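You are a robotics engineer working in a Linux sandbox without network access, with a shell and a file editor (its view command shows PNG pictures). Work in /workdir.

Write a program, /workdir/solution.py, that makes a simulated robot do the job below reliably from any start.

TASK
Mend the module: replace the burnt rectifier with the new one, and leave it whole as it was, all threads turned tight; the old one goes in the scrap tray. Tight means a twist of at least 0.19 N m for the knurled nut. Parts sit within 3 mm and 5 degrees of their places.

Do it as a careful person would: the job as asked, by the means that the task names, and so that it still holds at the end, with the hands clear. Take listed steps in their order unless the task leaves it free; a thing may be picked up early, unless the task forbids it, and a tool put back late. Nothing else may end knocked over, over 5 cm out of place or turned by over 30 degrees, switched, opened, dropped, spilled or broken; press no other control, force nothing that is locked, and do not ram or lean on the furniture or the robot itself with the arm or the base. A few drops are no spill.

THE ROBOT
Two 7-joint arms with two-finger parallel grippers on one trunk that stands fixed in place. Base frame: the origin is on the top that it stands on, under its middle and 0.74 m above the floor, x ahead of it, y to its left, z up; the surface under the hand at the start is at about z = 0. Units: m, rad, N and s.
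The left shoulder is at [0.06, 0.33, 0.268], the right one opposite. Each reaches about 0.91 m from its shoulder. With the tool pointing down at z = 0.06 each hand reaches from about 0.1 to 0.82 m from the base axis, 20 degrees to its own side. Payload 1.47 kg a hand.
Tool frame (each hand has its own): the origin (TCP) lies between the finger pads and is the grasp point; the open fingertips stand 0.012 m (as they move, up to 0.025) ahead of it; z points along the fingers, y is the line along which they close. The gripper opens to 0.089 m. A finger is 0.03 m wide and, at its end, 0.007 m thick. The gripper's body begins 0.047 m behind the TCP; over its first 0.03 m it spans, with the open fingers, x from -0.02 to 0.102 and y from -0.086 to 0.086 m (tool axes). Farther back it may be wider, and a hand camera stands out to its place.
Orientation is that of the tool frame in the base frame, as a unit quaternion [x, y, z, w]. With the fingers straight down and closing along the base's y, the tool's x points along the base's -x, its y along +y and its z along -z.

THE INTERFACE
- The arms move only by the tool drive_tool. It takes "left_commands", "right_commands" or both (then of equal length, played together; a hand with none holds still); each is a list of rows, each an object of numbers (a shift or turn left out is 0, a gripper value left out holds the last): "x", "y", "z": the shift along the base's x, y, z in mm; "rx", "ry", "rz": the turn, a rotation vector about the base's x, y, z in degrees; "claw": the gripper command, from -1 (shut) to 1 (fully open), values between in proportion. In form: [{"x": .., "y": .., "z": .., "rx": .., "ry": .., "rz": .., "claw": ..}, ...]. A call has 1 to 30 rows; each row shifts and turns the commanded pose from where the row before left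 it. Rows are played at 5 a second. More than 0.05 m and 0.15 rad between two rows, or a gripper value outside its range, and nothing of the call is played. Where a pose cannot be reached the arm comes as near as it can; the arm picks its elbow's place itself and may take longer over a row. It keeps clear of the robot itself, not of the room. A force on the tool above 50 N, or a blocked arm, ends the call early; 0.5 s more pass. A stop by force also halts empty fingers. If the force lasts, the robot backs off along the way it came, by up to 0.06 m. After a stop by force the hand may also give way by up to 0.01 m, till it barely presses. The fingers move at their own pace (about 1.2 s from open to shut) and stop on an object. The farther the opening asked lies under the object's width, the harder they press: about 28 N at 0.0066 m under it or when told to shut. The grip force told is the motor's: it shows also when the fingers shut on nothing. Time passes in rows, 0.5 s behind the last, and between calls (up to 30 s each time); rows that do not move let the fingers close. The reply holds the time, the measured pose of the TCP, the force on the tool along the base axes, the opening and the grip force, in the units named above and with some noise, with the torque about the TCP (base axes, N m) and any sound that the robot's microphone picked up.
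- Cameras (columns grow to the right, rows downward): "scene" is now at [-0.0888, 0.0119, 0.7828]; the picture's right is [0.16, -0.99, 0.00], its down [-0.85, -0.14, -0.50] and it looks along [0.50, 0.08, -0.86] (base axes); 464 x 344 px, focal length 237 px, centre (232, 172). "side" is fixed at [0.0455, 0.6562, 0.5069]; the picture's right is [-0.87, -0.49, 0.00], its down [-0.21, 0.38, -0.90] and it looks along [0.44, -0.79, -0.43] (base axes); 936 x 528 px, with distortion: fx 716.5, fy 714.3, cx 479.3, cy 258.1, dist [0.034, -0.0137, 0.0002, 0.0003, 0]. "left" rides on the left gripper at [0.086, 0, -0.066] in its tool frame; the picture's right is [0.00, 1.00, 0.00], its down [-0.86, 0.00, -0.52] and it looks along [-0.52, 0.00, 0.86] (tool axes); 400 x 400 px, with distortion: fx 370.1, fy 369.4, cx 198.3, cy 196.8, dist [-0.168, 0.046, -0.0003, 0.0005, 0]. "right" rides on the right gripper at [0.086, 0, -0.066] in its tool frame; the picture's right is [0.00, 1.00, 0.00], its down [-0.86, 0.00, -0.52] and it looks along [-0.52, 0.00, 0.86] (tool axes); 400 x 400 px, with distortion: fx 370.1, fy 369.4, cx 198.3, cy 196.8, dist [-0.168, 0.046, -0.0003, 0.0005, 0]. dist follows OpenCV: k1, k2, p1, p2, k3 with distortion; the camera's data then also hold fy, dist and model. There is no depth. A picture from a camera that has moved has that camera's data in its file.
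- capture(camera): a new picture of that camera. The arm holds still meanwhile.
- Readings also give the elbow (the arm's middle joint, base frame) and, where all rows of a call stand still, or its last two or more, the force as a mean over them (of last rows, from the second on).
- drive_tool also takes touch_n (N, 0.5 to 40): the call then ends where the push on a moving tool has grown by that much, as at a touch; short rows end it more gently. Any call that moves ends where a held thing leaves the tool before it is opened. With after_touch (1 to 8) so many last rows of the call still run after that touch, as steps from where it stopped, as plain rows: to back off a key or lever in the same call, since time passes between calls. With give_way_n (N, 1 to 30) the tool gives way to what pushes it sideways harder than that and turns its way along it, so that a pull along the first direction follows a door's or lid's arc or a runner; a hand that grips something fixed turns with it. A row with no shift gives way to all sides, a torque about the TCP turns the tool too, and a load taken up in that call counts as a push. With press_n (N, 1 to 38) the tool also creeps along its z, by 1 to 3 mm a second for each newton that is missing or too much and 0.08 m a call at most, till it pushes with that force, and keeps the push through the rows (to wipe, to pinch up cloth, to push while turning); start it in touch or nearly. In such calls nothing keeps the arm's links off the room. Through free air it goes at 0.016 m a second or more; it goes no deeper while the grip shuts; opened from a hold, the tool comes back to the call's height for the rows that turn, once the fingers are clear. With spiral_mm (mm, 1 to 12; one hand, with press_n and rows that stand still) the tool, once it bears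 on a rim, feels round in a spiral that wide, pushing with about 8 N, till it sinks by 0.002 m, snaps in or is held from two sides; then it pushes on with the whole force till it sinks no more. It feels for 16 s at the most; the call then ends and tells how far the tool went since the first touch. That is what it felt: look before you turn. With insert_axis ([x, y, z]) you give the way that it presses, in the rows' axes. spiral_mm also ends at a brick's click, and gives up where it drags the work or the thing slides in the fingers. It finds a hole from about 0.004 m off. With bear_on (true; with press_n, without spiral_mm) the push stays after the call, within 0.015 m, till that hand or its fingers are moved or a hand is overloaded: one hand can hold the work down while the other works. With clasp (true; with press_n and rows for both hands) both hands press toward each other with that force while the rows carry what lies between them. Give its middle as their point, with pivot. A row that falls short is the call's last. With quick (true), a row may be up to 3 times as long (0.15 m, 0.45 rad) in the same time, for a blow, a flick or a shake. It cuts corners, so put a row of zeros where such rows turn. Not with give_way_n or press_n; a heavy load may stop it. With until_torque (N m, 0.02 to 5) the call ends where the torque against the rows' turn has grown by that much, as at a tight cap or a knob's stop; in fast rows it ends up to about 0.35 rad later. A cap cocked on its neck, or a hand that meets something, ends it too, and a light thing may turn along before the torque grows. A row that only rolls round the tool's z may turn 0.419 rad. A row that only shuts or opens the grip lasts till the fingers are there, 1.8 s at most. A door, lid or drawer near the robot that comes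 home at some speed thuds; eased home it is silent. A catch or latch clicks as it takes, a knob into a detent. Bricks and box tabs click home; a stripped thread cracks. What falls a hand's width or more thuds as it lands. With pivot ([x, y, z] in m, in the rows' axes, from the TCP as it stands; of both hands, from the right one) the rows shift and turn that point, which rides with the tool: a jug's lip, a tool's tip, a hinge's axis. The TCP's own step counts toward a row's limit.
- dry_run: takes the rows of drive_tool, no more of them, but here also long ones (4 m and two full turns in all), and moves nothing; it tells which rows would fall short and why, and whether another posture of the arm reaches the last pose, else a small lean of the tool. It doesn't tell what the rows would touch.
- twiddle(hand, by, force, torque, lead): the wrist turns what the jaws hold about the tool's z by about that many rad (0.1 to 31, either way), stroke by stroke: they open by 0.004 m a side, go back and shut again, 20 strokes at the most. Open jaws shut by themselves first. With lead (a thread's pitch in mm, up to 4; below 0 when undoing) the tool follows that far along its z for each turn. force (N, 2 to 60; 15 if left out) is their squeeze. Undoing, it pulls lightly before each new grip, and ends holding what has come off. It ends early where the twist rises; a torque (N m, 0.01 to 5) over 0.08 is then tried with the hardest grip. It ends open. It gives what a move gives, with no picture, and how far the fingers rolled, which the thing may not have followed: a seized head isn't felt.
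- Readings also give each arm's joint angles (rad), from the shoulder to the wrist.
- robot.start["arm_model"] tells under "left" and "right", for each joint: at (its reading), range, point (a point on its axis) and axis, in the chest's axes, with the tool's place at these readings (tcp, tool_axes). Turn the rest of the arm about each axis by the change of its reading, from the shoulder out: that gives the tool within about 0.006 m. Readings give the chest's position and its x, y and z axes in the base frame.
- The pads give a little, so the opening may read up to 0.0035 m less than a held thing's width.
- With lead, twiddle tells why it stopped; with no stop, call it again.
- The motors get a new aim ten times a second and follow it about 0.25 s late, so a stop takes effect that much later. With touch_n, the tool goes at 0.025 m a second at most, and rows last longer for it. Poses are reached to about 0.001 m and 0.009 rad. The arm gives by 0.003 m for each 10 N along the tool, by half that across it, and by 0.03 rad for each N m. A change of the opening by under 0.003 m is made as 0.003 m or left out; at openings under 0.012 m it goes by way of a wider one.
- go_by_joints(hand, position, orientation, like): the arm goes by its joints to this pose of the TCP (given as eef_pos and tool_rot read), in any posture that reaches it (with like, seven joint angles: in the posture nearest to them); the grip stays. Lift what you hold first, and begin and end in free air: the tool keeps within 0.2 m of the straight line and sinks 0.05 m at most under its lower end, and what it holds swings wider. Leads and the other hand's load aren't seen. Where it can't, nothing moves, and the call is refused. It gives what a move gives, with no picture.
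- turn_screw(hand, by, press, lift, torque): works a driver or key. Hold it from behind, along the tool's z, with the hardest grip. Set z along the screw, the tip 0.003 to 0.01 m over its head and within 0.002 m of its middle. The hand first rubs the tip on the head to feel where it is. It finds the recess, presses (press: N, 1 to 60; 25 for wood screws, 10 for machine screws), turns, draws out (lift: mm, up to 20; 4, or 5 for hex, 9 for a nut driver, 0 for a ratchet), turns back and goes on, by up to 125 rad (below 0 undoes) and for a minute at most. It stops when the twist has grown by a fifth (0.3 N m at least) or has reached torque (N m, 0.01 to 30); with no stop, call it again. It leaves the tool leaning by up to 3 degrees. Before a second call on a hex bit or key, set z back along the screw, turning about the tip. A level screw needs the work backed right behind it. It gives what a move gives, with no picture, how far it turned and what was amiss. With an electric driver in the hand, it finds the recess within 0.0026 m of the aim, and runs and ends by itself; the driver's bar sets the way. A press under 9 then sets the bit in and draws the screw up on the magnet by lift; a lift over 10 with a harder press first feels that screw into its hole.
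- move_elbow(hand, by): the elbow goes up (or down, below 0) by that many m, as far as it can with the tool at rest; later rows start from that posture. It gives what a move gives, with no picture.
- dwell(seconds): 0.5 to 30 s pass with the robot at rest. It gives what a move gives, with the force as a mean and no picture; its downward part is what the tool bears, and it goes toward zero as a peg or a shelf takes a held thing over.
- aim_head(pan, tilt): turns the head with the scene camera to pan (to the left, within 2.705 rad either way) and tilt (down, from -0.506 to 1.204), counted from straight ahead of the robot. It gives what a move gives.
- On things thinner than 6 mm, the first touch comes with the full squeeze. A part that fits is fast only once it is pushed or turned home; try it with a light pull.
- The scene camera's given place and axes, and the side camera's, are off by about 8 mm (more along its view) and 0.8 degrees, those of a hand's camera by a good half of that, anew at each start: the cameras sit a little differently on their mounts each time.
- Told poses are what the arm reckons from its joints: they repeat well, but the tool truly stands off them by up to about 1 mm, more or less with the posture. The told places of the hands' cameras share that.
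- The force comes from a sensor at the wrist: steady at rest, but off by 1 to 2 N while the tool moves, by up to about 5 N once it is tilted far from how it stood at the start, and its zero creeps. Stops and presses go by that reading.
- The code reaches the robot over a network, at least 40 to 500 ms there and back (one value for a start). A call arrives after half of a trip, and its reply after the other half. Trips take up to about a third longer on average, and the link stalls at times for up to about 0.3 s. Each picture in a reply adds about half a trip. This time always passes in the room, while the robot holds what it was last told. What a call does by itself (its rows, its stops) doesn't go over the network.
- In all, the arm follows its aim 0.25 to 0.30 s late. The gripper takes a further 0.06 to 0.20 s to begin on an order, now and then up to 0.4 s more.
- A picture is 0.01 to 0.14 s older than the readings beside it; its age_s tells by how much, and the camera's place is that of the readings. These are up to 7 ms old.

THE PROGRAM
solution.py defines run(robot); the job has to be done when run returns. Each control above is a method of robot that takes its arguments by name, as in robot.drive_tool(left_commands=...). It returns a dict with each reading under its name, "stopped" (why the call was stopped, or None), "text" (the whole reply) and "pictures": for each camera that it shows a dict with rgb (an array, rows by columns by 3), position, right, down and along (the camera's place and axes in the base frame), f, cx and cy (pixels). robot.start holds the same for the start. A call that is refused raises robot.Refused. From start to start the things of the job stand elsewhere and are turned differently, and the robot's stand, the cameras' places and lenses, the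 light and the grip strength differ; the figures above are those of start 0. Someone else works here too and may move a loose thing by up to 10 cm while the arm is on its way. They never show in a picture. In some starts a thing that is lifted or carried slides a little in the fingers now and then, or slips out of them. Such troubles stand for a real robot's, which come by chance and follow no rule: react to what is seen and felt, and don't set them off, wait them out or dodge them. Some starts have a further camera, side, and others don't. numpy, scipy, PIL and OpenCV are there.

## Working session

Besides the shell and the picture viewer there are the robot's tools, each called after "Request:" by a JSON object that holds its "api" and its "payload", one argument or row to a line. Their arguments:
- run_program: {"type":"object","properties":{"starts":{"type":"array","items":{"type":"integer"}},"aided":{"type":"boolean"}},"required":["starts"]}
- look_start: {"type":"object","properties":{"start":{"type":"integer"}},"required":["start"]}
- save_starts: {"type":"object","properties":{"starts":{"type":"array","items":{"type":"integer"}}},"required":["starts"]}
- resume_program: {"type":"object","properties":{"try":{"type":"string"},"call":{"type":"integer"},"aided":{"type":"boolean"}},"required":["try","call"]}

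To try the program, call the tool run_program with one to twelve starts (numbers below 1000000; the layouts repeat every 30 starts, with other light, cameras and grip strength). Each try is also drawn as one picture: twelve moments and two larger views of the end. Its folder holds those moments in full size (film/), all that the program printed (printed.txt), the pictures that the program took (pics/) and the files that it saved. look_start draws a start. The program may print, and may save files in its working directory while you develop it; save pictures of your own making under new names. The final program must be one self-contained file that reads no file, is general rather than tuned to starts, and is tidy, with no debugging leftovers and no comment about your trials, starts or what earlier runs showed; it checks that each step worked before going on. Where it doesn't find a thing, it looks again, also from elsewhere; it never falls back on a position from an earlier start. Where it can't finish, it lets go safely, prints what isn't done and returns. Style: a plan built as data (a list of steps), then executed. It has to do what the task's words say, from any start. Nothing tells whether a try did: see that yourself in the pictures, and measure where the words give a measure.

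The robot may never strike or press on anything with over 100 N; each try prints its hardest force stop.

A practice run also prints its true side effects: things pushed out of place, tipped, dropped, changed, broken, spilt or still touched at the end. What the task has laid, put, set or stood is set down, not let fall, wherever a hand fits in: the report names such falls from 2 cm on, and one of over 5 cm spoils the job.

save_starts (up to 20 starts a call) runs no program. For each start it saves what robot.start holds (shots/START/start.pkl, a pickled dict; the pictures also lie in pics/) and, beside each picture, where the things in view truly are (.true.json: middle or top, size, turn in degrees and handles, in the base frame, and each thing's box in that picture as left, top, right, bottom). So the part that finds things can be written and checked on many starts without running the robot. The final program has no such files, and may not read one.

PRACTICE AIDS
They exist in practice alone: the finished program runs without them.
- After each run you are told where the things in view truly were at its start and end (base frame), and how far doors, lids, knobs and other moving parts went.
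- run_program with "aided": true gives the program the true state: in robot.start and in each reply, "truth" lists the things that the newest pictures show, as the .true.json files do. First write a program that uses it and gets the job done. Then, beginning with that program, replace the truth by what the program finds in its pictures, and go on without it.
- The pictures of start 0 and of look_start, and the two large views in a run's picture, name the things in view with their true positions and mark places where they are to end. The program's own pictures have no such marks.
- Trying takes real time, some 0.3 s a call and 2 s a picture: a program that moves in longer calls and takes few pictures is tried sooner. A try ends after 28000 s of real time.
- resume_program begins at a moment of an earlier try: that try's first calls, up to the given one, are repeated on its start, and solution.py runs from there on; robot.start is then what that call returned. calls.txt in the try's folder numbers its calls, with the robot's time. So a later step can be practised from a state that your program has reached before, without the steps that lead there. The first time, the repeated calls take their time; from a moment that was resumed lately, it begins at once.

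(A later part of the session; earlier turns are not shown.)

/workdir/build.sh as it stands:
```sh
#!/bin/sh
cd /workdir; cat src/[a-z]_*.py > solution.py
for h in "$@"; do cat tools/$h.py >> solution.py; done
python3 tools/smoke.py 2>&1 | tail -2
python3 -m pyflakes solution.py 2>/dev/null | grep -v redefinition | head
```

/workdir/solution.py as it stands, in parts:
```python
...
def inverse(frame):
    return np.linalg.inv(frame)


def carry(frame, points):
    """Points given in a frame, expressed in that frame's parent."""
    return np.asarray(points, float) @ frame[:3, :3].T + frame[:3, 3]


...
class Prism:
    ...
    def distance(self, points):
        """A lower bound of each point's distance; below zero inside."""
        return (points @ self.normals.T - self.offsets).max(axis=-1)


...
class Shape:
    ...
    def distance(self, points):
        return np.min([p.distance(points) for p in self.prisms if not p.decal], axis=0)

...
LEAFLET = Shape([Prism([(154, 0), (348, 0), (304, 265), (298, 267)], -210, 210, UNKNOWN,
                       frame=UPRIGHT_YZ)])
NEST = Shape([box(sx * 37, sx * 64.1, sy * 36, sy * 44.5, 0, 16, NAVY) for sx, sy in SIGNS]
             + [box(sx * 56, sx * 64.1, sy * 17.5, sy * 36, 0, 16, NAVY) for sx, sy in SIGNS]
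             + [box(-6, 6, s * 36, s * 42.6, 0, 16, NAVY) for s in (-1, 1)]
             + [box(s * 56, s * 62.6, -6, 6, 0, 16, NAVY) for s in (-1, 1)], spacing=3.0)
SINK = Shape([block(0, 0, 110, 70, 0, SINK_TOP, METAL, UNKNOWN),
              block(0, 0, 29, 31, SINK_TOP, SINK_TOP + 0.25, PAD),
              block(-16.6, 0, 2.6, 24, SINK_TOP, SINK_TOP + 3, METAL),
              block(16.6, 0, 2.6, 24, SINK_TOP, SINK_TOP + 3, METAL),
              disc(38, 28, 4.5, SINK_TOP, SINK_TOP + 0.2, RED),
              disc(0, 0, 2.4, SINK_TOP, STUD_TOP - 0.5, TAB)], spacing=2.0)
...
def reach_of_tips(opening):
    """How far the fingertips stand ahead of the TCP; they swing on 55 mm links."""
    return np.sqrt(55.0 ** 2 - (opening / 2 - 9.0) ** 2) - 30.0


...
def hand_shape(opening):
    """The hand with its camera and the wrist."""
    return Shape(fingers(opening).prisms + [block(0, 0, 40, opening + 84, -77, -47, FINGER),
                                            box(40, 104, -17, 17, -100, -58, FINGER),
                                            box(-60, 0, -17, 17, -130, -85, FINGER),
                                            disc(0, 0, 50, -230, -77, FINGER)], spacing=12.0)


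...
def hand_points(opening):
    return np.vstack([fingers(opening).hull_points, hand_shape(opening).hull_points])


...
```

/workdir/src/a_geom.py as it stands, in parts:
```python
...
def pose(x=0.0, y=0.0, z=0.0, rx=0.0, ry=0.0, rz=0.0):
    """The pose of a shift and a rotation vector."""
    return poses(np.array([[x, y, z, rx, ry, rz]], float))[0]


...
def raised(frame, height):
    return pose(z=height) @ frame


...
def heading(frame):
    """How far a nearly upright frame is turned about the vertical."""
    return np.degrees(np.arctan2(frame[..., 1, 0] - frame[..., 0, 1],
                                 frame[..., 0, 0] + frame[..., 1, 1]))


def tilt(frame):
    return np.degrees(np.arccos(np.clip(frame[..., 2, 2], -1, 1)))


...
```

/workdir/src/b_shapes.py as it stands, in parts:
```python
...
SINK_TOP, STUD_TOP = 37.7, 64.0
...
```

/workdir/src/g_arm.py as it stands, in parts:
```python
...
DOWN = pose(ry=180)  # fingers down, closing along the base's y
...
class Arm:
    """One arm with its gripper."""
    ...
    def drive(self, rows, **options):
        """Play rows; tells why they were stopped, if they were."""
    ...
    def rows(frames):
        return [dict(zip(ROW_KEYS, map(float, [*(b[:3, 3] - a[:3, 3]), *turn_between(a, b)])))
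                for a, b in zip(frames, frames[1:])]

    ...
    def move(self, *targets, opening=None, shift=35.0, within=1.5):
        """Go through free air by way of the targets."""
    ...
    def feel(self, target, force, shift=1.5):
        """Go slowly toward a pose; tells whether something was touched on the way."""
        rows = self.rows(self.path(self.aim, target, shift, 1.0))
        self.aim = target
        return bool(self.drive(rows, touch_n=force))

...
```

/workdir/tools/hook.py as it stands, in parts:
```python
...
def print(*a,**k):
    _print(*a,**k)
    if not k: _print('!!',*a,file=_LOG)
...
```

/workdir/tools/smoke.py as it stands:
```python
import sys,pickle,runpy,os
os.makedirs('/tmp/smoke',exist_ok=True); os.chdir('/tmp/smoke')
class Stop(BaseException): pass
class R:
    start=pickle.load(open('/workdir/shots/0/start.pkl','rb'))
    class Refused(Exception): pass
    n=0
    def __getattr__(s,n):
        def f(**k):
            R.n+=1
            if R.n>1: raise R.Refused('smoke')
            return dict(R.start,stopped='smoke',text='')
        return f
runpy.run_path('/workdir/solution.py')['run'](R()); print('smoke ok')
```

View /workdir/view/a.png

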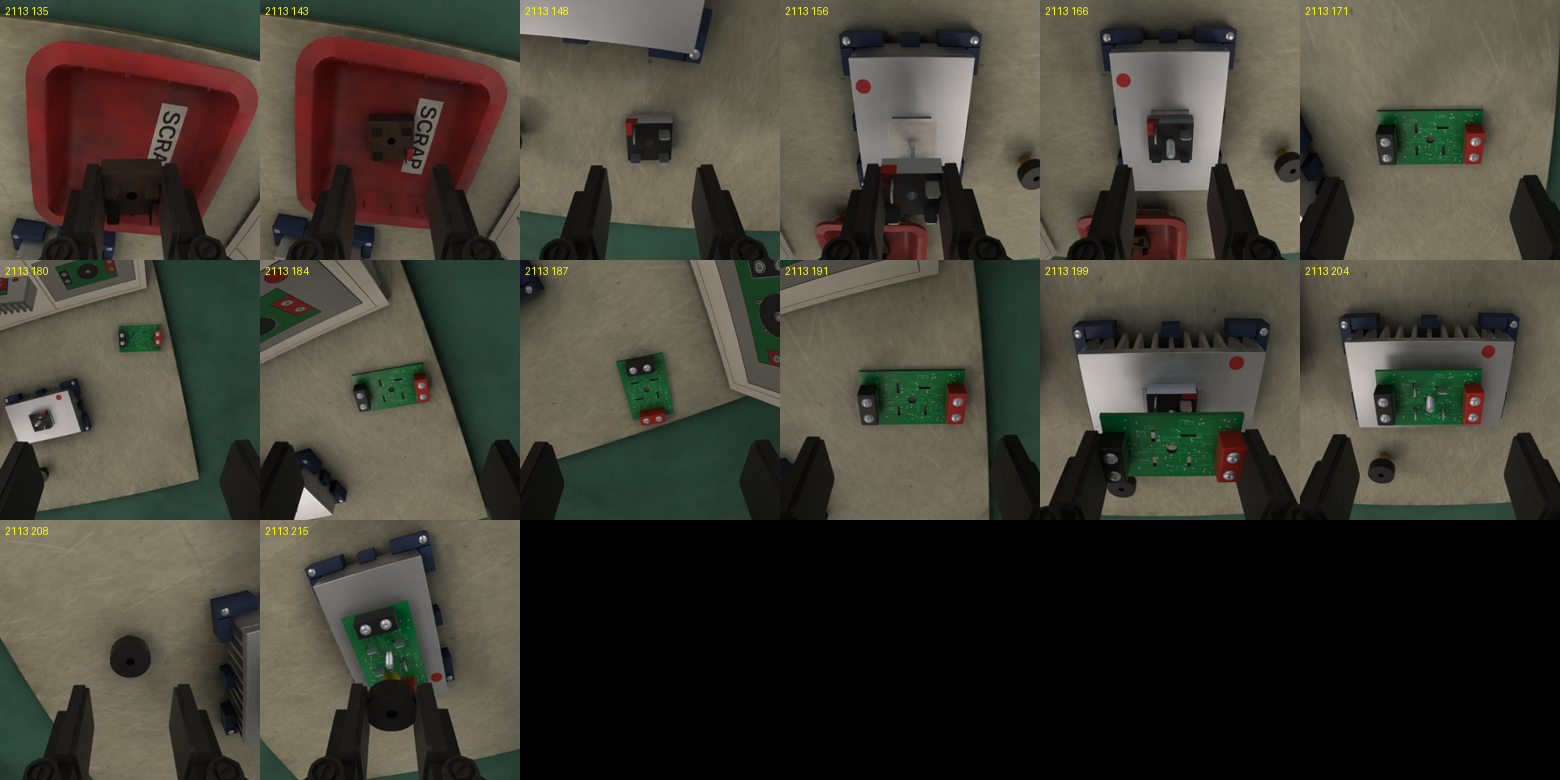

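View /workdir/view/b.png

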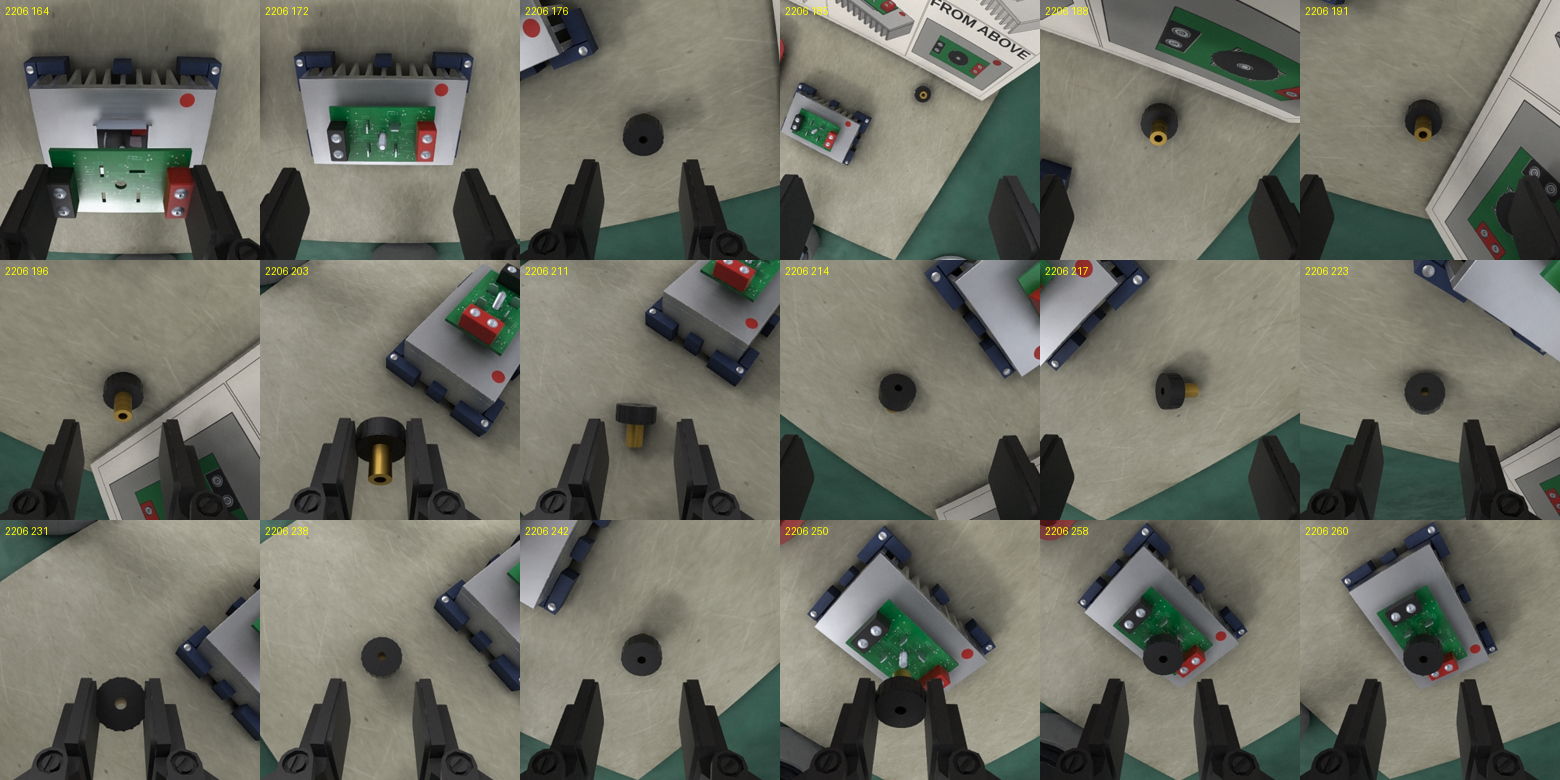

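Request:
{"api": "run_program", "payload": {
  "starts": [3023,3054,3085,3116,3147,3178,3209,3240,3271,3302]
}}

```text
start 3023: the program ran to its end; ended at 711 s after 237 calls; force stops 0; side effects: none; picture: runs/037_start3023/film.png
truly, at the start (base frame, m): new rectifier middle [0.324, -0.136, 0.026], turned 41.0 degrees; link board middle [0.263, 0.03, 0.071], turned -90.0 degrees; knurled nut middle [0.263, 0.03, 0.08], turned -90.0 degrees; burnt rectifier middle [0.263, 0.03, 0.063], turned -90.0 degrees; scrap tray top [0.303, 0.195, 0.019], turned -90.0 degrees; leaflet middle [0.514, 0.03, 0.148], turned -90.0 degrees; rework pallet middle [0.343, 0.03, 0.016], turned -90.0 degrees; heat sink middle [0.263, 0.03, 0.047], turned -90.0 degrees; scrap tray middle [0.303, 0.195, 0.029], turned -90.0 degrees
truly, at the end (base frame, m): new rectifier middle [0.263, 0.03, 0.063], turned -89.0 degrees; link board middle [0.263, 0.031, 0.071], turned -88.0 degrees; knurled nut middle [0.263, 0.03, 0.08], turned -111.0 degrees; burnt rectifier middle [0.303, 0.197, 0.03], turned -80.0 degrees; scrap tray top [0.303, 0.195, 0.019], turned -90.0 degrees; heat sink middle [0.263, 0.03, 0.047], turned -89.0 degrees; leaflet middle [0.514, 0.03, 0.148], turned -90.0 degrees; rework pallet middle [0.343, 0.03, 0.016], turned -90.0 degrees; scrap tray middle [0.303, 0.195, 0.029], turned -90.0 degrees; blue plug middle [0.232, 0.735, 0.007], turned -90.0 degrees
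The module is mended.

start 3054: the program ran to its end; ended at 772 s after 228 calls; force stops 0; side effects: none; picture: runs/037_start3054/film.png
truly, at the start (base frame, m): new rectifier middle [0.309, -0.232, 0.026], turned 16.0 degrees; link board middle [0.363, -0.07, 0.071], turned -90.0 degrees; knurled nut middle [0.363, -0.07, 0.08], turned -90.0 degrees; burnt rectifier middle [0.363, -0.07, 0.063], turned -90.0 degrees; scrap tray top [0.403, 0.095, 0.019], turned -90.0 degrees; scrap tray middle [0.403, 0.095, 0.029], turned -90.0 degrees; leaflet middle [0.614, -0.07, 0.148], turned -90.0 degrees; heat sink middle [0.363, -0.07, 0.047], turned -90.0 degrees; rework pallet middle [0.443, -0.07, 0.016], turned -90.0 degrees
truly, at the end (base frame, m): new rectifier middle [0.363, -0.07, 0.063], turned -89.0 degrees; link board middle [0.362, -0.071, 0.071], turned -89.0 degrees; knurled nut middle [0.363, -0.07, 0.08], turned -96.0 degrees; burnt rectifier middle [0.403, 0.094, 0.03], turned -80.0 degrees; scrap tray top [0.403, 0.095, 0.019], turned -90.0 degrees; heat sink middle [0.363, -0.07, 0.047], turned -89.0 degrees; rework pallet middle [0.443, -0.07, 0.016], turned -90.0 degrees; leaflet middle [0.614, -0.07, 0.148], turned -90.0 degrees; blue plug middle [0.332, 0.635, 0.007], turned -90.0 degrees; scrap tray middle [0.403, 0.095, 0.029], turned -90.0 degrees; yellow plug middle [0.332, 0.705, 0.007], turned -90.0 degrees
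The module is mended.

start 3085: the program ran to its end; ended at 791 s after 310 calls; force stops 0; side effects: none; picture: runs/037_start3085/film.png
truly, at the start (base frame, m): new rectifier middle [0.367, -0.124, 0.026], turned -112.0 degrees; link board middle [0.313, -0.02, 0.071], turned -90.0 degrees; knurled nut middle [0.313, -0.02, 0.08], turned -90.0 degrees; burnt rectifier middle [0.313, -0.02, 0.063], turned -90.0 degrees; scrap tray top [0.353, 0.145, 0.019], turned -90.0 degrees; leaflet middle [0.564, -0.02, 0.148], turned -90.0 degrees; scrap tray middle [0.353, 0.145, 0.029], turned -90.0 degrees; heat sink middle [0.313, -0.02, 0.047], turned -90.0 degrees; rework pallet middle [0.393, -0.02, 0.016], turned -90.0 degrees
truly, at the end (base frame, m): new rectifier middle [0.313, -0.02, 0.063], turned -90.0 degrees; link board middle [0.313, -0.021, 0.071], turned -90.0 degrees; knurled nut middle [0.313, -0.02, 0.08], turned -124.0 degrees; burnt rectifier middle [0.354, 0.145, 0.03], turned -80.0 degrees; scrap tray top [0.353, 0.145, 0.019], turned -90.0 degrees; heat sink middle [0.313, -0.02, 0.047], turned -89.0 degrees; rework pallet middle [0.393, -0.02, 0.016], turned -90.0 degrees; leaflet middle [0.564, -0.02, 0.148], turned -90.0 degrees; blue plug middle [0.282, 0.685, 0.007], turned -90.0 degrees; scrap tray middle [0.353, 0.145, 0.029], turned -90.0 degrees
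Trying to set the nut aside: the arm stopped: stopped in row 10 (right hand): the held thing left the tool; the commanded pose is now the measured one.
The knurled nut slipped out of the fingers.
Trying to put the burnt rectifier in the scrap tray: the arm stopped: stopped in row 7 (right hand): the held thing left the tool; the commanded pose is now the measured one.
The burnt rectifier slipped out of the fingers.
Trying to set the nut on the stud: the arm stopped: stopped in row 10 (right hand): the held thing left the tool; the commanded pose is now the measured one.
The knurled nut slipped out of the fingers.
Trying to set the nut on the stud: the arm stopped: stopped in row 4 (right hand): the held thing left the tool; the commanded pose is now the measured one.
The knurled nut slipped out of the fingers.
The module is mended.

start 3116: the program ran to its end; ended at 675 s after 229 calls; force stops 0; side effects: none; picture: runs/037_start3116/film.png
truly, at the start (base frame, m): new rectifier middle [0.307, -0.007, 0.026], turned -82.0 degrees; link board middle [0.363, 0.08, 0.071], turned -90.0 degrees; knurled nut middle [0.363, 0.08, 0.08], turned -90.0 degrees; burnt rectifier middle [0.363, 0.08, 0.063], turned -90.0 degrees; scrap tray top [0.403, 0.245, 0.019], turned -90.0 degrees; heat sink middle [0.363, 0.08, 0.047], turned -90.0 degrees; scrap tray middle [0.403, 0.245, 0.029], turned -90.0 degrees; rework pallet middle [0.443, 0.08, 0.016], turned -90.0 degrees; leaflet middle [0.614, 0.08, 0.148], turned -90.0 degrees
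truly, at the end (base frame, m): new rectifier middle [0.363, 0.081, 0.063], turned -91.0 degrees; link board middle [0.363, 0.081, 0.071], turned -91.0 degrees; knurled nut middle [0.363, 0.08, 0.08], turned -82.0 degrees; burnt rectifier middle [0.402, 0.247, 0.03], turned -80.0 degrees; scrap tray top [0.403, 0.245, 0.019], turned -90.0 degrees; scrap tray middle [0.403, 0.245, 0.029], turned -90.0 degrees; heat sink middle [0.363, 0.08, 0.047], turned -90.0 degrees; rework pallet middle [0.443, 0.08, 0.016], turned -90.0 degrees; leaflet middle [0.614, 0.08, 0.148], turned -90.0 degrees
The module is mended.

start 3147: the program ran to its end; ended at 720 s after 235 calls; force stops 0; side effects: none; picture: runs/037_start3147/film.png
truly, at the start (base frame, m): new rectifier middle [0.334, -0.102, 0.026], turned 158.0 degrees; link board middle [0.263, -0.02, 0.071], turned -90.0 degrees; knurled nut middle [0.263, -0.02, 0.08], turned -90.0 degrees; burnt rectifier middle [0.263, -0.02, 0.063], turned -90.0 degrees; scrap tray top [0.303, 0.145, 0.019], turned -90.0 degrees; scrap tray middle [0.303, 0.145, 0.029], turned -90.0 degrees; leaflet middle [0.514, -0.02, 0.148], turned -90.0 degrees; heat sink middle [0.263, -0.02, 0.047], turned -90.0 degrees; rework pallet middle [0.343, -0.02, 0.016], turned -90.0 degrees
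truly, at the end (base frame, m): new rectifier middle [0.263, -0.02, 0.063], turned -88.0 degrees; link board middle [0.262, -0.021, 0.071], turned -88.0 degrees; knurled nut middle [0.263, -0.02, 0.08], turned -97.0 degrees; burnt rectifier middle [0.303, 0.145, 0.03], turned -81.0 degrees; scrap tray top [0.303, 0.145, 0.019], turned -90.0 degrees; heat sink middle [0.263, -0.02, 0.047], turned -90.0 degrees; leaflet middle [0.514, -0.02, 0.148], turned -90.0 degrees; rework pallet middle [0.343, -0.02, 0.016], turned -90.0 degrees; blue plug middle [0.232, 0.685, 0.007], turned -90.0 degrees; scrap tray middle [0.303, 0.145, 0.029], turned -90.0 degrees; test meter middle [0.462, 0.72, 0.07], turned -90.0 degrees
The module is mended.

start 3178: the program ran to its end; ended at 989 s after 417 calls; force stops 0; side effects: none; picture: runs/037_start3178/film.png
truly, at the start (base frame, m): new rectifier middle [0.467, -0.053, 0.026], turned 127.0 degrees; link board middle [0.377, -0.076, 0.071], turned -45.0 degrees; knurled nut middle [0.377, -0.076, 0.08], turned -45.0 degrees; burnt rectifier middle [0.377, -0.076, 0.063], turned -45.0 degrees; scrap tray top [0.288, 0.069, 0.019], turned -45.0 degrees; leaflet middle [0.554, 0.102, 0.148], turned -45.0 degrees; heat sink middle [0.377, -0.076, 0.047], turned -45.0 degrees; scrap tray middle [0.288, 0.069, 0.029], turned -45.0 degrees; rework pallet middle [0.433, -0.019, 0.016], turned -45.0 degrees
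truly, at the end (base frame, m): new rectifier middle [0.377, -0.075, 0.063], turned -45.0 degrees; link board middle [0.377, -0.075, 0.071], turned -45.0 degrees; knurled nut middle [0.377, -0.076, 0.08], turned -47.0 degrees; burnt rectifier middle [0.288, 0.069, 0.03], turned -20.0 degrees; scrap tray top [0.288, 0.069, 0.019], turned -45.0 degrees; heat sink middle [0.377, -0.076, 0.047], turned -45.0 degrees; rework pallet middle [0.433, -0.019, 0.016], turned -45.0 degrees; scrap tray middle [0.288, 0.069, 0.029], turned -45.0 degrees; test meter middle [-0.005, 0.589, 0.07], turned -45.0 degrees; leaflet middle [0.554, 0.102, 0.148], turned -45.0 degrees
Trying to set the nut aside: the arm stopped: stopped in row 9 (right hand): the held thing left the tool; the commanded pose is now the measured one.
The knurled nut slipped out of the fingers.
Trying to set the nut aside: no grip on the knurled nut had room.
Trying to fit the new rectifier, red corner to red dot: the fingers met something on their way to the new rectifier.
Trying to fit the new rectifier, red corner to red dot: the fingers met something on their way to the new rectifier.
Trying to fit the new rectifier, red corner to red dot: the fingers met something on their way to the new rectifier.
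Trying to fit the new rectifier, red corner to red dot: the fingers met something on their way to the new rectifier.
Trying to fit the new rectifier, red corner to red dot: the fingers met something on their way to the new rectifier.
Trying to fit the new rectifier, red corner to red dot: the fingers met something on their way to the new rectifier.
Trying to fit the new rectifier, red corner to red dot: the fingers met something on their way to the new rectifier.
The module is mended.

start 3209: the program ran to its end; ended at 721 s after 257 calls; force stops 0; side effects: none; picture: runs/037_start3209/film.png
truly, at the start (base frame, m): new rectifier middle [0.488, -0.009, 0.026], turned 51.0 degrees; link board middle [0.413, -0.02, 0.071], turned -90.0 degrees; knurled nut middle [0.413, -0.02, 0.08], turned -90.0 degrees; burnt rectifier middle [0.413, -0.02, 0.063], turned -90.0 degrees; scrap tray top [0.453, 0.145, 0.019], turned -90.0 degrees; heat sink middle [0.413, -0.02, 0.047], turned -90.0 degrees; scrap tray middle [0.453, 0.145, 0.029], turned -90.0 degrees; rework pallet middle [0.493, -0.02, 0.016], turned -90.0 degrees; leaflet middle [0.664, -0.02, 0.148], turned -90.0 degrees
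truly, at the end (base frame, m): new rectifier middle [0.413, -0.02, 0.063], turned -89.0 degrees; link board middle [0.413, -0.019, 0.071], turned -89.0 degrees; knurled nut middle [0.413, -0.02, 0.08], turned -79.0 degrees; burnt rectifier middle [0.452, 0.147, 0.03], turned -80.0 degrees; scrap tray top [0.453, 0.145, 0.019], turned -90.0 degrees; heat sink middle [0.413, -0.02, 0.047], turned -89.0 degrees; rework pallet middle [0.493, -0.02, 0.016], turned -90.0 degrees; blue plug middle [0.382, 0.685, 0.007], turned -90.0 degrees; leaflet middle [0.664, -0.02, 0.148], turned -90.0 degrees
Trying to set the nut on the stud: the arm stopped: stopped in row 6 (right hand): the held thing left the tool; the commanded pose is now the measured one.
The knurled nut slipped out of the fingers.
The module is mended.

start 3240: the program ran to its end; ended at 666 s after 213 calls; force stops 0; side effects: none; picture: runs/037_start3240/film.png
truly, at the start (base frame, m): new rectifier middle [0.369, -0.113, 0.026], turned -96.0 degrees; link board middle [0.313, -0.02, 0.071], turned -90.0 degrees; knurled nut middle [0.313, -0.02, 0.08], turned -90.0 degrees; burnt rectifier middle [0.313, -0.02, 0.063], turned -90.0 degrees; scrap tray top [0.353, 0.145, 0.019], turned -90.0 degrees; scrap tray middle [0.353, 0.145, 0.029], turned -90.0 degrees; heat sink middle [0.313, -0.02, 0.047], turned -90.0 degrees; leaflet middle [0.564, -0.02, 0.148], turned -90.0 degrees; rework pallet middle [0.393, -0.02, 0.016], turned -90.0 degrees
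truly, at the end (base frame, m): new rectifier middle [0.313, -0.02, 0.063], turned -90.0 degrees; link board middle [0.313, -0.02, 0.071], turned -90.0 degrees; knurled nut middle [0.313, -0.02, 0.08], turned -103.0 degrees; burnt rectifier middle [0.353, 0.146, 0.03], turned -80.0 degrees; scrap tray top [0.353, 0.145, 0.019], turned -90.0 degrees; heat sink middle [0.313, -0.02, 0.047], turned -90.0 degrees; rework pallet middle [0.393, -0.02, 0.016], turned -90.0 degrees; leaflet middle [0.564, -0.02, 0.148], turned -90.0 degrees; blue plug middle [0.282, 0.685, 0.007], turned -90.0 degrees; scrap tray middle [0.353, 0.145, 0.029], turned -90.0 degrees
The module is mended.

start 3271: the program ran to its end; ended at 724 s after 233 calls; force stops 0; side effects: none; picture: runs/037_start3271/film.png
truly, at the start (base frame, m): new rectifier middle [0.317, -0.212, 0.02], turned -51.0 degrees; link board middle [0.313, 0.03, 0.071], turned -90.0 degrees; knurled nut middle [0.313, 0.03, 0.08], turned -90.0 degrees; burnt rectifier middle [0.313, 0.03, 0.063], turned -90.0 degrees; scrap tray top [0.353, 0.195, 0.019], turned -90.0 degrees; scrap tray middle [0.353, 0.195, 0.029], turned -90.0 degrees; leaflet middle [0.564, 0.03, 0.148], turned -90.0 degrees; heat sink middle [0.313, 0.03, 0.047], turned -90.0 degrees; rework pallet middle [0.393, 0.03, 0.016], turned -90.0 degrees
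truly, at the end (base frame, m): new rectifier middle [0.314, 0.03, 0.063], turned -90.0 degrees; link board middle [0.314, 0.03, 0.071], turned -90.0 degrees; knurled nut middle [0.313, 0.03, 0.08], turned -130.0 degrees; burnt rectifier middle [0.354, 0.197, 0.03], turned -80.0 degrees; scrap tray top [0.353, 0.195, 0.019], turned -90.0 degrees; heat sink middle [0.313, 0.03, 0.047], turned -89.0 degrees; rework pallet middle [0.393, 0.03, 0.016], turned -90.0 degrees; leaflet middle [0.564, 0.03, 0.148], turned -90.0 degrees; scrap tray middle [0.353, 0.195, 0.029], turned -90.0 degrees; blue plug middle [0.282, 0.735, 0.007], turned -90.0 degrees
The module is mended.

start 3302: the program ran to its end; ended at 672 s after 219 calls; force stops 0; side effects: none; picture: runs/037_start3302/film.png
truly, at the start (base frame, m): new rectifier middle [0.435, -0.025, 0.026], turned 164.0 degrees; link board middle [0.363, -0.02, 0.071], turned -90.0 degrees; knurled nut middle [0.363, -0.02, 0.08], turned -90.0 degrees; burnt rectifier middle [0.363, -0.02, 0.063], turned -90.0 degrees; scrap tray top [0.403, 0.145, 0.019], turned -90.0 degrees; scrap tray middle [0.403, 0.145, 0.029], turned -90.0 degrees; heat sink middle [0.363, -0.02, 0.047], turned -90.0 degrees; rework pallet middle [0.443, -0.02, 0.016], turned -90.0 degrees; leaflet middle [0.614, -0.02, 0.148], turned -90.0 degrees
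truly, at the end (base frame, m): new rectifier middle [0.363, -0.019, 0.063], turned -89.0 degrees; link board middle [0.363, -0.019, 0.071], turned -89.0 degrees; knurled nut middle [0.363, -0.02, 0.08], turned -94.0 degrees; burnt rectifier middle [0.403, 0.146, 0.03], turned -80.0 degrees; scrap tray top [0.403, 0.145, 0.019], turned -90.0 degrees; heat sink middle [0.363, -0.02, 0.047], turned -89.0 degrees; rework pallet middle [0.443, -0.02, 0.016], turned -90.0 degrees; leaflet middle [0.614, -0.02, 0.148], turned -90.0 degrees; blue plug middle [0.332, 0.685, 0.007], turned -90.0 degrees; scrap tray middle [0.403, 0.145, 0.029], turned -90.0 degrees
The module is mended.
```

```bash
cd /workdir && d=037_start3178; ls runs/$d/pics | grep right.png | cut -c1-3 | tr '\n' ' '; echo; cat > tools/sheet.py <<'E'
import sys,glob
from PIL import Image, ImageDraw
d,lo,hi=sys.argv[1],int(sys.argv[2]),int(sys.argv[3]); S=int(sys.argv[4]) if len(sys.argv)>4 else 260
C=1560//S
fs=[f for f in sorted(glob.glob(f'/workdir/runs/{d}/pics/*_right.png')) if lo<=int(f.split('/')[-1][:3])<=hi][:C*4]
im=Image.new('RGB',(C*S,S*((len(fs)+C-1)//C)))
for i,f in enumerate(fs):
    p=Image.open(f).convert('RGB').resize((S,S)); ImageDraw.Draw(p).text((5,5),f.split('/')[-1][:3],fill=(255,255,0)); im.paste(p,(S*(i%C),S*(i//C)))
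im.save('/workdir/view/a.png')
E
python3 tools/sheet.py $d 175 300
```

```text
000 007 010 014 017 021 024 028 032 036 042 046 050 053 062 071 087 088 091 095 100 104 115 118 121 125 134 141 147 156 163 168 176 183 188 195 196 203 209 217 220 224 228 236 239 243 247 259 263 266 270 279 282 287 291 298 301 304 310 318 321 324 330 336 339 342 347 356 364 368 375 382 386 395 404 406 414 425 433 441 444 445 448 449 452 453 
```

View /workdir/view/a.png

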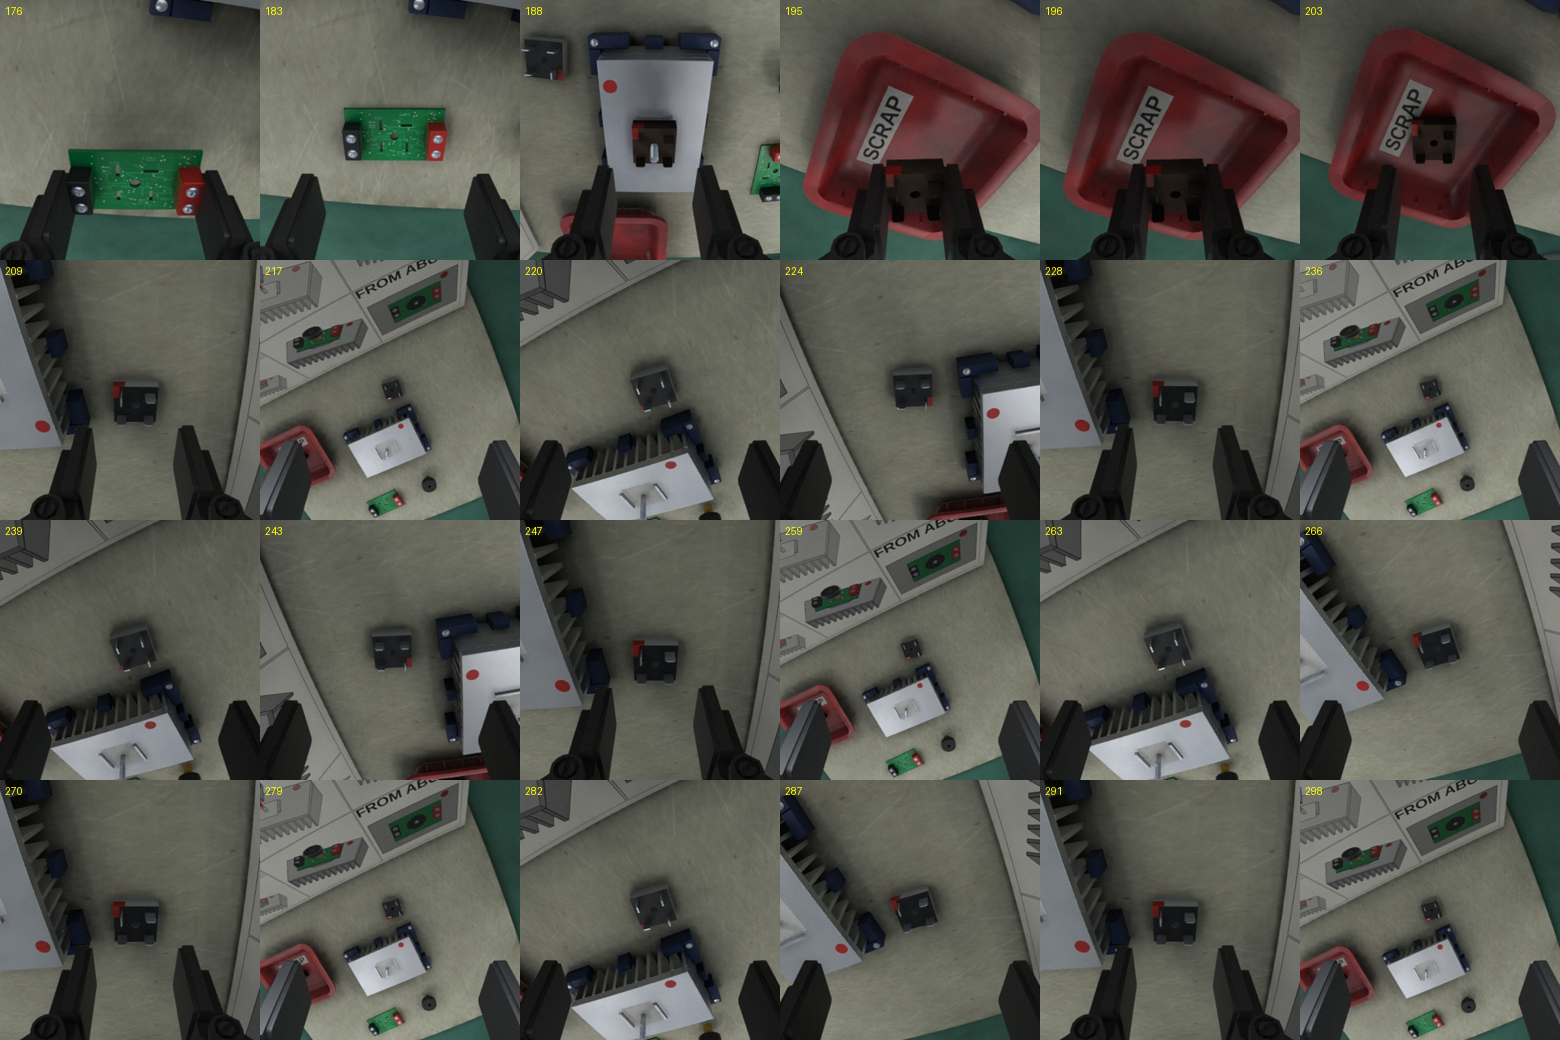

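```bash
cd /workdir && d=037_start3178; python3 tools/sheet.py $d 304 368; sed -n 178,215p runs/$d/calls.txt | tr '\n' ';'; echo; cat runs/$d/pics/209_right.json | head -c 700; echo; grep -n "capture" runs/$d/calls.txt | awk -F: '{printf "%s ", $1}'
```

```text
178 471.1 s drive_tool;179 471.2 s capture;180 471.8 s dry_run;181 472.0 s dry_run;182 477.0 s drive_tool;183 478.1 s drive_tool;184 478.3 s capture;185 479.9 s drive_tool;186 483.0 s drive_tool;187 484.5 s drive_tool;188 485.8 s drive_tool;189 487.3 s go_by_joints;190 487.5 s dry_run;191 491.8 s drive_tool;192 492.0 s capture;193 492.8 s dry_run;194 495.1 s drive_tool;195 495.3 s capture;196 495.6 s dry_run;197 498.7 s drive_tool;198 498.9 s capture;199 501.2 s dry_run;200 501.4 s dry_run;201 507.2 s drive_tool;202 507.3 s capture;203 509.0 s drive_tool;204 510.1 s drive_tool;205 511.2 s drive_tool;206 514.2 s drive_tool;207 515.7 s drive_tool;208 515.9 s dry_run;209 520.2 s drive_tool;210 520.4 s capture;211 521.2 s dry_run;212 523.5 s drive_tool;213 523.7 s capture;214 523.9 s dry_run;215 527.1 s drive_tool;
{"position": [0.4124, 0.0157, 0.1533], "right": [0.7861, 0.6181, -0.0029], "down": [0.5296, -0.671, 0.5189], "along": [0.3188, -0.4094, -0.8549], "f": 370.1, "cx": 198.3, "cy": 196.8, "fy": 369.4, "dist": [-0.168, 0.046, -0.0003, 0.0005, 0], "model": "radial", "age_s": 0.022}
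3 6 9 12 15 18 21 24 27 30 35 38 41 43 50 58 72 73 76 79 84 87 96 99 102 106 114 121 126 134 141 146 153 160 164 171 172 179 184 192 195 198 202 210 213 216 220 232 235 238 242 251 254 258 262 269 272 275 280 288 291 294 299 305 308 311 316 324 332 336 342 349 353 362 370 372 379 389 397 404 407 408 411 412 415 416 
```

View /workdir/view/a.png

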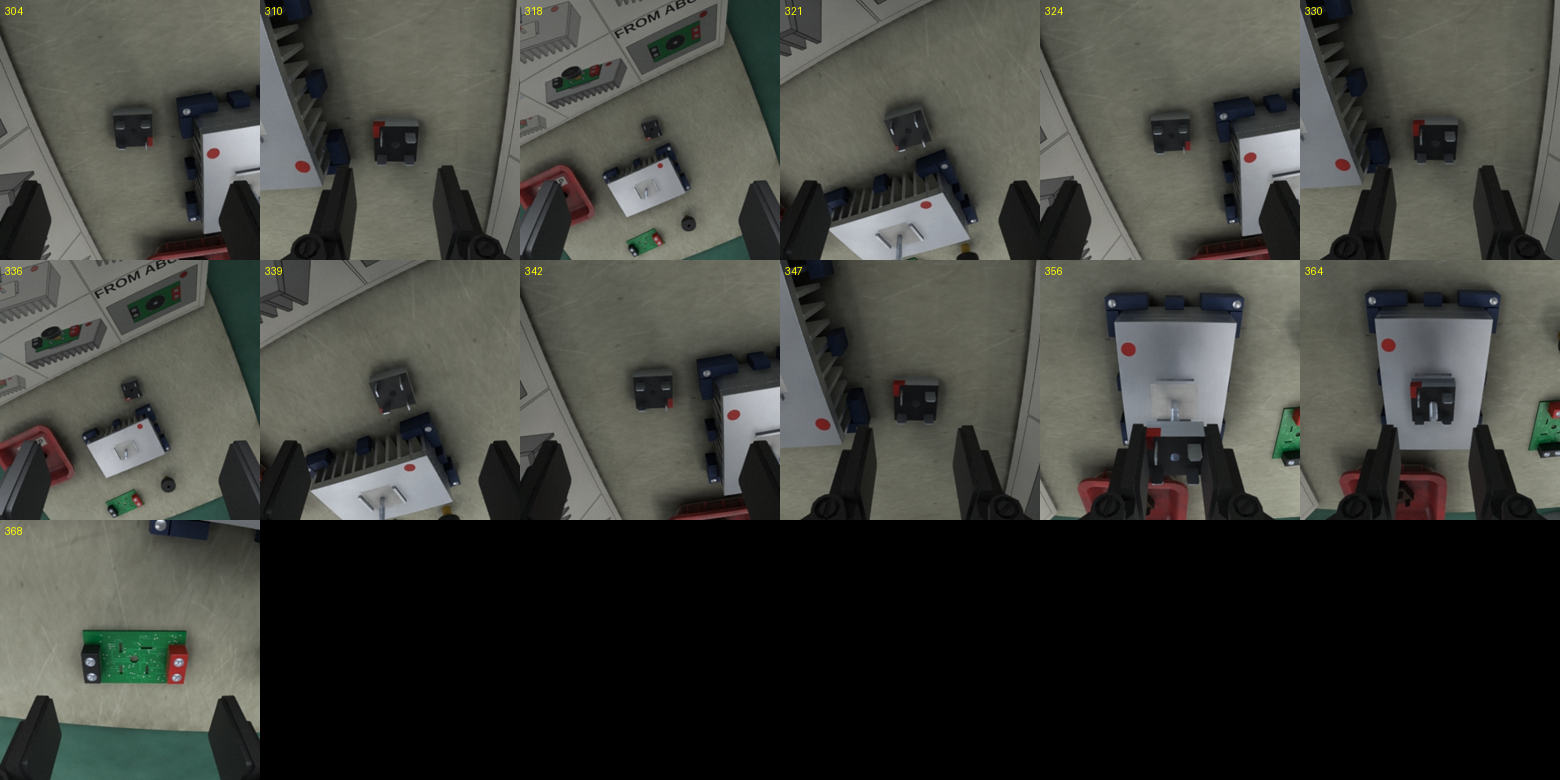

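```bash
cd /workdir && cat > tools/x_probe.py <<'E'


def run(robot):
    arm = Arm(robot, "right")
    top = arm.tool.copy()
    def show(tag):
        r = arm.reply
        local = arm.tool[:3,:3].T
        print(tag, np.round(arm.tool[:3, 3], 1), "yaw %.1f tilt %.1f" % (heading(arm.tool @ DOWN), tilt(arm.tool @ DOWN)), "w%.1f" % arm.opening, "F", r["right_force"], "Ft", np.round(local @ r["right_force"],1), "T", r["right_ft_torque"], (r["stopped"] or "")[:90])
    show("start"); print(np.round(arm.joints))
    for k in range(2):
        arm.feel(top @ pose(z=32), 5, shift=3); show("feel")
        arm.drive([{}]*3); show("rest")
        arm.move(top, within=0.8)
    arm.move(top @ pose(z=14), within=0.8); show("")
    for z in range(16, 34, 2):
        arm.aim = top @ pose(z=z); arm.drive([{"z": -2.0}, {}, {}]); show(str(z))
    arm.move(top)
    for t in robot.capture(camera="right").get("truth", []):
        if "centre" in t and t["name"] in ("new rectifier", "heat sink"): print(t["name"], t["centre"], t["yaw"])
E
./build.sh x_probe | tail -1
```

```text
R.Refused: smoke
```

Request:
{"api": "resume_program", "payload": {
  "try": "runs/037_start3178",
  "call": 185,
  "aided": true
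}}

```text
start 3178: the program ran to its end; ended at 507 s after 19 calls; force stops 0; side effects: none; picture: runs/038_start3178/film.png
truly, at the start (base frame, m): new rectifier middle [0.467, -0.053, 0.026], turned 127.0 degrees; link board middle [0.377, -0.076, 0.071], turned -45.0 degrees; knurled nut middle [0.377, -0.076, 0.08], turned -45.0 degrees; burnt rectifier middle [0.377, -0.076, 0.063], turned -45.0 degrees; scrap tray top [0.288, 0.069, 0.019], turned -45.0 degrees; leaflet middle [0.554, 0.102, 0.148], turned -45.0 degrees; heat sink middle [0.377, -0.076, 0.047], turned -45.0 degrees; scrap tray middle [0.288, 0.069, 0.029], turned -45.0 degrees; rework pallet middle [0.433, -0.019, 0.016], turned -45.0 degrees
truly, at the end (base frame, m): new rectifier middle [0.467, -0.053, 0.026], turned 127.0 degrees; link board middle [0.243, -0.119, 0.022], turned -40.0 degrees; knurled nut middle [0.325, -0.174, 0.029], turned -2.0 degrees; burnt rectifier middle [0.288, 0.069, 0.03], turned -20.0 degrees; scrap tray top [0.288, 0.069, 0.019], turned -45.0 degrees; rework pallet middle [0.433, -0.019, 0.016], turned -45.0 degrees; heat sink middle [0.376, -0.076, 0.047], turned -45.0 degrees; leaflet middle [0.554, 0.102, 0.148], turned -45.0 degrees; scrap tray middle [0.288, 0.069, 0.029], turned -45.0 degrees; test meter middle [-0.005, 0.589, 0.07], turned -45.0 degrees
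start [466.7 -51.8  74.3] yaw -52.3 tilt 0.1 w42.9 F [-0.2, 0.5, 0.4] Ft [ 0.5  0.1 -0.4] T [-0.05, -0.02, 0.0] 
[  6.  20.  29. 122. -15.  41. -83.]
feel [466.6 -52.5  46.9] yaw -52.3 tilt 0.1 w42.9 F [-0.5, 0.0, 1.2] Ft [ 0.3 -0.4 -1.2] T [-0.04, 0.04, -0.01] stopped in row 11 (right hand): the force on the tool changed by as much as was asked; the
rest [466.8 -52.6  47. ] yaw -52.5 tilt 0.1 w42.9 F [-0.4, 0.4, 0.6] Ft [ 0.6 -0.1 -0.6] T [-0.03, -0.01, -0.01] 
feel [467.5 -51.8  43. ] yaw -52.3 tilt 0.4 w42.6 F [0.9, 1.5, 0.9] Ft [ 0.6  1.6 -0.9] T [-0.04, 0.01, -0.01] 
rest [467.5 -51.9  43. ] yaw -52.3 tilt 0.4 w42.6 F [1.1, 2.3, 0.9] Ft [ 1.1  2.3 -0.9] T [-0.04, 0.0, -0.02] 
 [466.9 -52.3  60.4] yaw -52.3 tilt 0.4 w42.9 F [-0.3, 0.5, 0.2] Ft [ 0.6  0.1 -0.2] T [-0.05, -0.04, 0.0] 
16 [466.6 -52.4  58.6] yaw -52.3 tilt 0.4 w42.9 F [0.0, 0.4, 0.2] Ft [ 0.3  0.2 -0.2] T [-0.04, 0.01, -0.01] 
18 [466.6 -52.4  56.6] yaw -52.3 tilt 0.4 w42.9 F [0.1, 0.3, 0.4] Ft [ 0.2  0.3 -0.4] T [-0.03, 0.03, 0.0] 
20 [466.8 -52.5  54.6] yaw -52.3 tilt 0.4 w42.9 F [0.0, 0.4, 0.4] Ft [ 0.3  0.2 -0.4] T [-0.04, 0.01, -0.01] 
22 [467.  -52.3  52.5] yaw -52.3 tilt 0.4 w42.9 F [-0.1, 0.5, 0.2] Ft [ 0.5  0.2 -0.2] T [-0.05, 0.0, -0.01] 
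24 [467.  -52.4  50.6] yaw -52.3 tilt 0.4 w42.9 F [0.1, 0.5, 0.3] Ft [ 0.3  0.4 -0.3] T [-0.06, 0.04, -0.01] 
26 [466.8 -52.3  48.6] yaw -52.3 tilt 0.4 w42.9 F [-0.1, 0.3, 0.4] Ft [ 0.3  0.1 -0.4] T [-0.03, -0.01, -0.01] 
28 [467.2 -52.2  46.7] yaw -52.3 tilt 0.3 w42.9 F [0.4, 0.8, 1.1] Ft [ 0.4  0.8 -1.1] T [-0.07, 0.02, -0.02] 
30 [467.1 -52.   44.8] yaw -52.3 tilt 0.4 w42.6 F [0.9, 1.7, 1.4] Ft [ 0.8  1.8 -1.4] T [-0.06, 0.0, -0.02] 
32 [467.6 -51.9  42.9] yaw -52.3 tilt 0.4 w42.6 F [1.0, 2.5, 1.6] Ft [ 1.4  2.3 -1.6] T [-0.03, -0.01, -0.03] 
new rectifier [0.467, -0.053, 0.026] 127.0
heat sink [0.376, -0.076, 0.047] -45.0
```

```bash
cd /workdir && ./build.sh | tail -1; rm -f log.txt; python3 - <<'E'
exec(open('solution.py').read())
st=pose(376.5,-75.6,15,rz=-45)
for z in (50.6,48.6,46.7,44.8,42.9):
    tool=pose(466.8,-52.3,z,rz=-52.3)@DOWN
    for nm,sh in (('nest',NEST),('sink',SINK),('leaf',LEAFLET)):
        pts=hand_points(43); d=sh.distance(carry(inverse(st)@tool,pts)); i=d.argmin()
        # nearest obstacle corner in the tool frame
        c=carry(inverse(tool)@st,sh.hull_points if nm!='leaf' else sh.corners); e=hand_shape(43).distance(c); j=e.argmin()
        print(z,nm,'%.1f'%d[i],np.round(pts[i]-[0,-21.5*0,reach_of_tips(43)],1),'| %.1f'%e[j],np.round(c[j]-[0,0,reach_of_tips(43)],1))
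E
```

```text
smoke ok
50.6 nest 5.7 [-15.  -28.5   0. ] | 5.1 [-19.6 -33.6   4. ]
50.6 sink 8.6 [-12.  -35.5 -14. ] | 8.5 [-13.3 -44.  -25.7]
50.6 leaf 36.6 [ 15.   61.5 -45. ] | 120.6 [-151.9   93.7   12. ]
48.6 nest 5.7 [-15.  -28.5   0. ] | 5.1 [-19.6 -33.6   2. ]
48.6 sink 8.6 [-12.  -35.5 -14. ] | 8.5 [-13.3 -44.  -27.7]
48.6 leaf 35.6 [ 15.   61.5 -45. ] | 118.6 [-151.9   93.7   10. ]
46.7 nest 5.7 [-15.  -28.5   0. ] | 5.1 [-19.6 -33.6   0.1]
46.7 sink 8.6 [-12.  -35.5 -14. ] | 8.5 [-13.3 -44.  -29.6]
46.7 leaf 34.7 [ 15.   61.5 -45. ] | 116.7 [-151.9   93.7    8.1]
44.8 nest 4.2 [-12.  -35.5 -14. ] | 4.2 [  5.7 -36.9  -9.8]
44.8 sink 8.6 [-12.  -35.5 -14. ] | 8.5 [-13.3 -44.  -31.5]
44.8 leaf 33.8 [ 15.   61.5 -45. ] | 114.8 [-151.9   93.7    6.2]
42.9 nest 2.3 [-12.  -35.5 -14. ] | 2.3 [  5.7 -36.9 -11.7]
42.9 sink 8.6 [-12.  -35.5 -14. ] | 8.5 [-13.3 -44.  -33.4]
42.9 leaf 32.9 [ 15.   61.5 -45. ] | 112.9 [-151.9   93.7    4.3]
```

```bash
cd /workdir && cat > tools/x_probe.py <<'E'


def run(robot):
    arm = Arm(robot, "right")
    st = pose(376.4, -75.6, 15, rz=-45)
    def at(out, d, w):
        return pose(*carry(st, [55 + w / 2 + out, 0, SINK_TOP - d + reach_of_tips(w)]), rz=-135) @ DOWN
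    arm.move(raised(arm.tool, 70), raised(at(25, 0, 43), 60))
    w = arm.opening
    for d in (1.5, 4, 7, 10, 13, 16, 19):
        arm.move(at(24, d, w), within=0.5)
        arm.drive([{}] * 3); zero = np.array(arm.reply["right_force"])
        out = 24
        while out > 2:
            step = 3 if out > 20 else 1
            out -= step
            goal = at(out, d, w); rows = arm.rows([arm.aim, goal]); arm.aim = goal
            arm.drive(rows + [{}] * 2)
            f = st[:3, :3].T @ (np.array(arm.reply["right_force"]) - zero)
            if f[0] > 0.8:
                p = carry(inverse(st), arm.tool[:3, 3])
                print("d %.1f" % (SINK_TOP + reach_of_tips(w) - p[2]), "out %.1f" % (p[0] - 55 - w / 2), "F", np.round(f, 1), "w %.1f" % arm.opening)
                break
        arm.move(at(24, d, w))
    arm.move(raised(arm.tool, 60))
E
./build.sh x_probe | tail -1
```

```text
<run_path>.Trouble: the arm stopped: smoke
```

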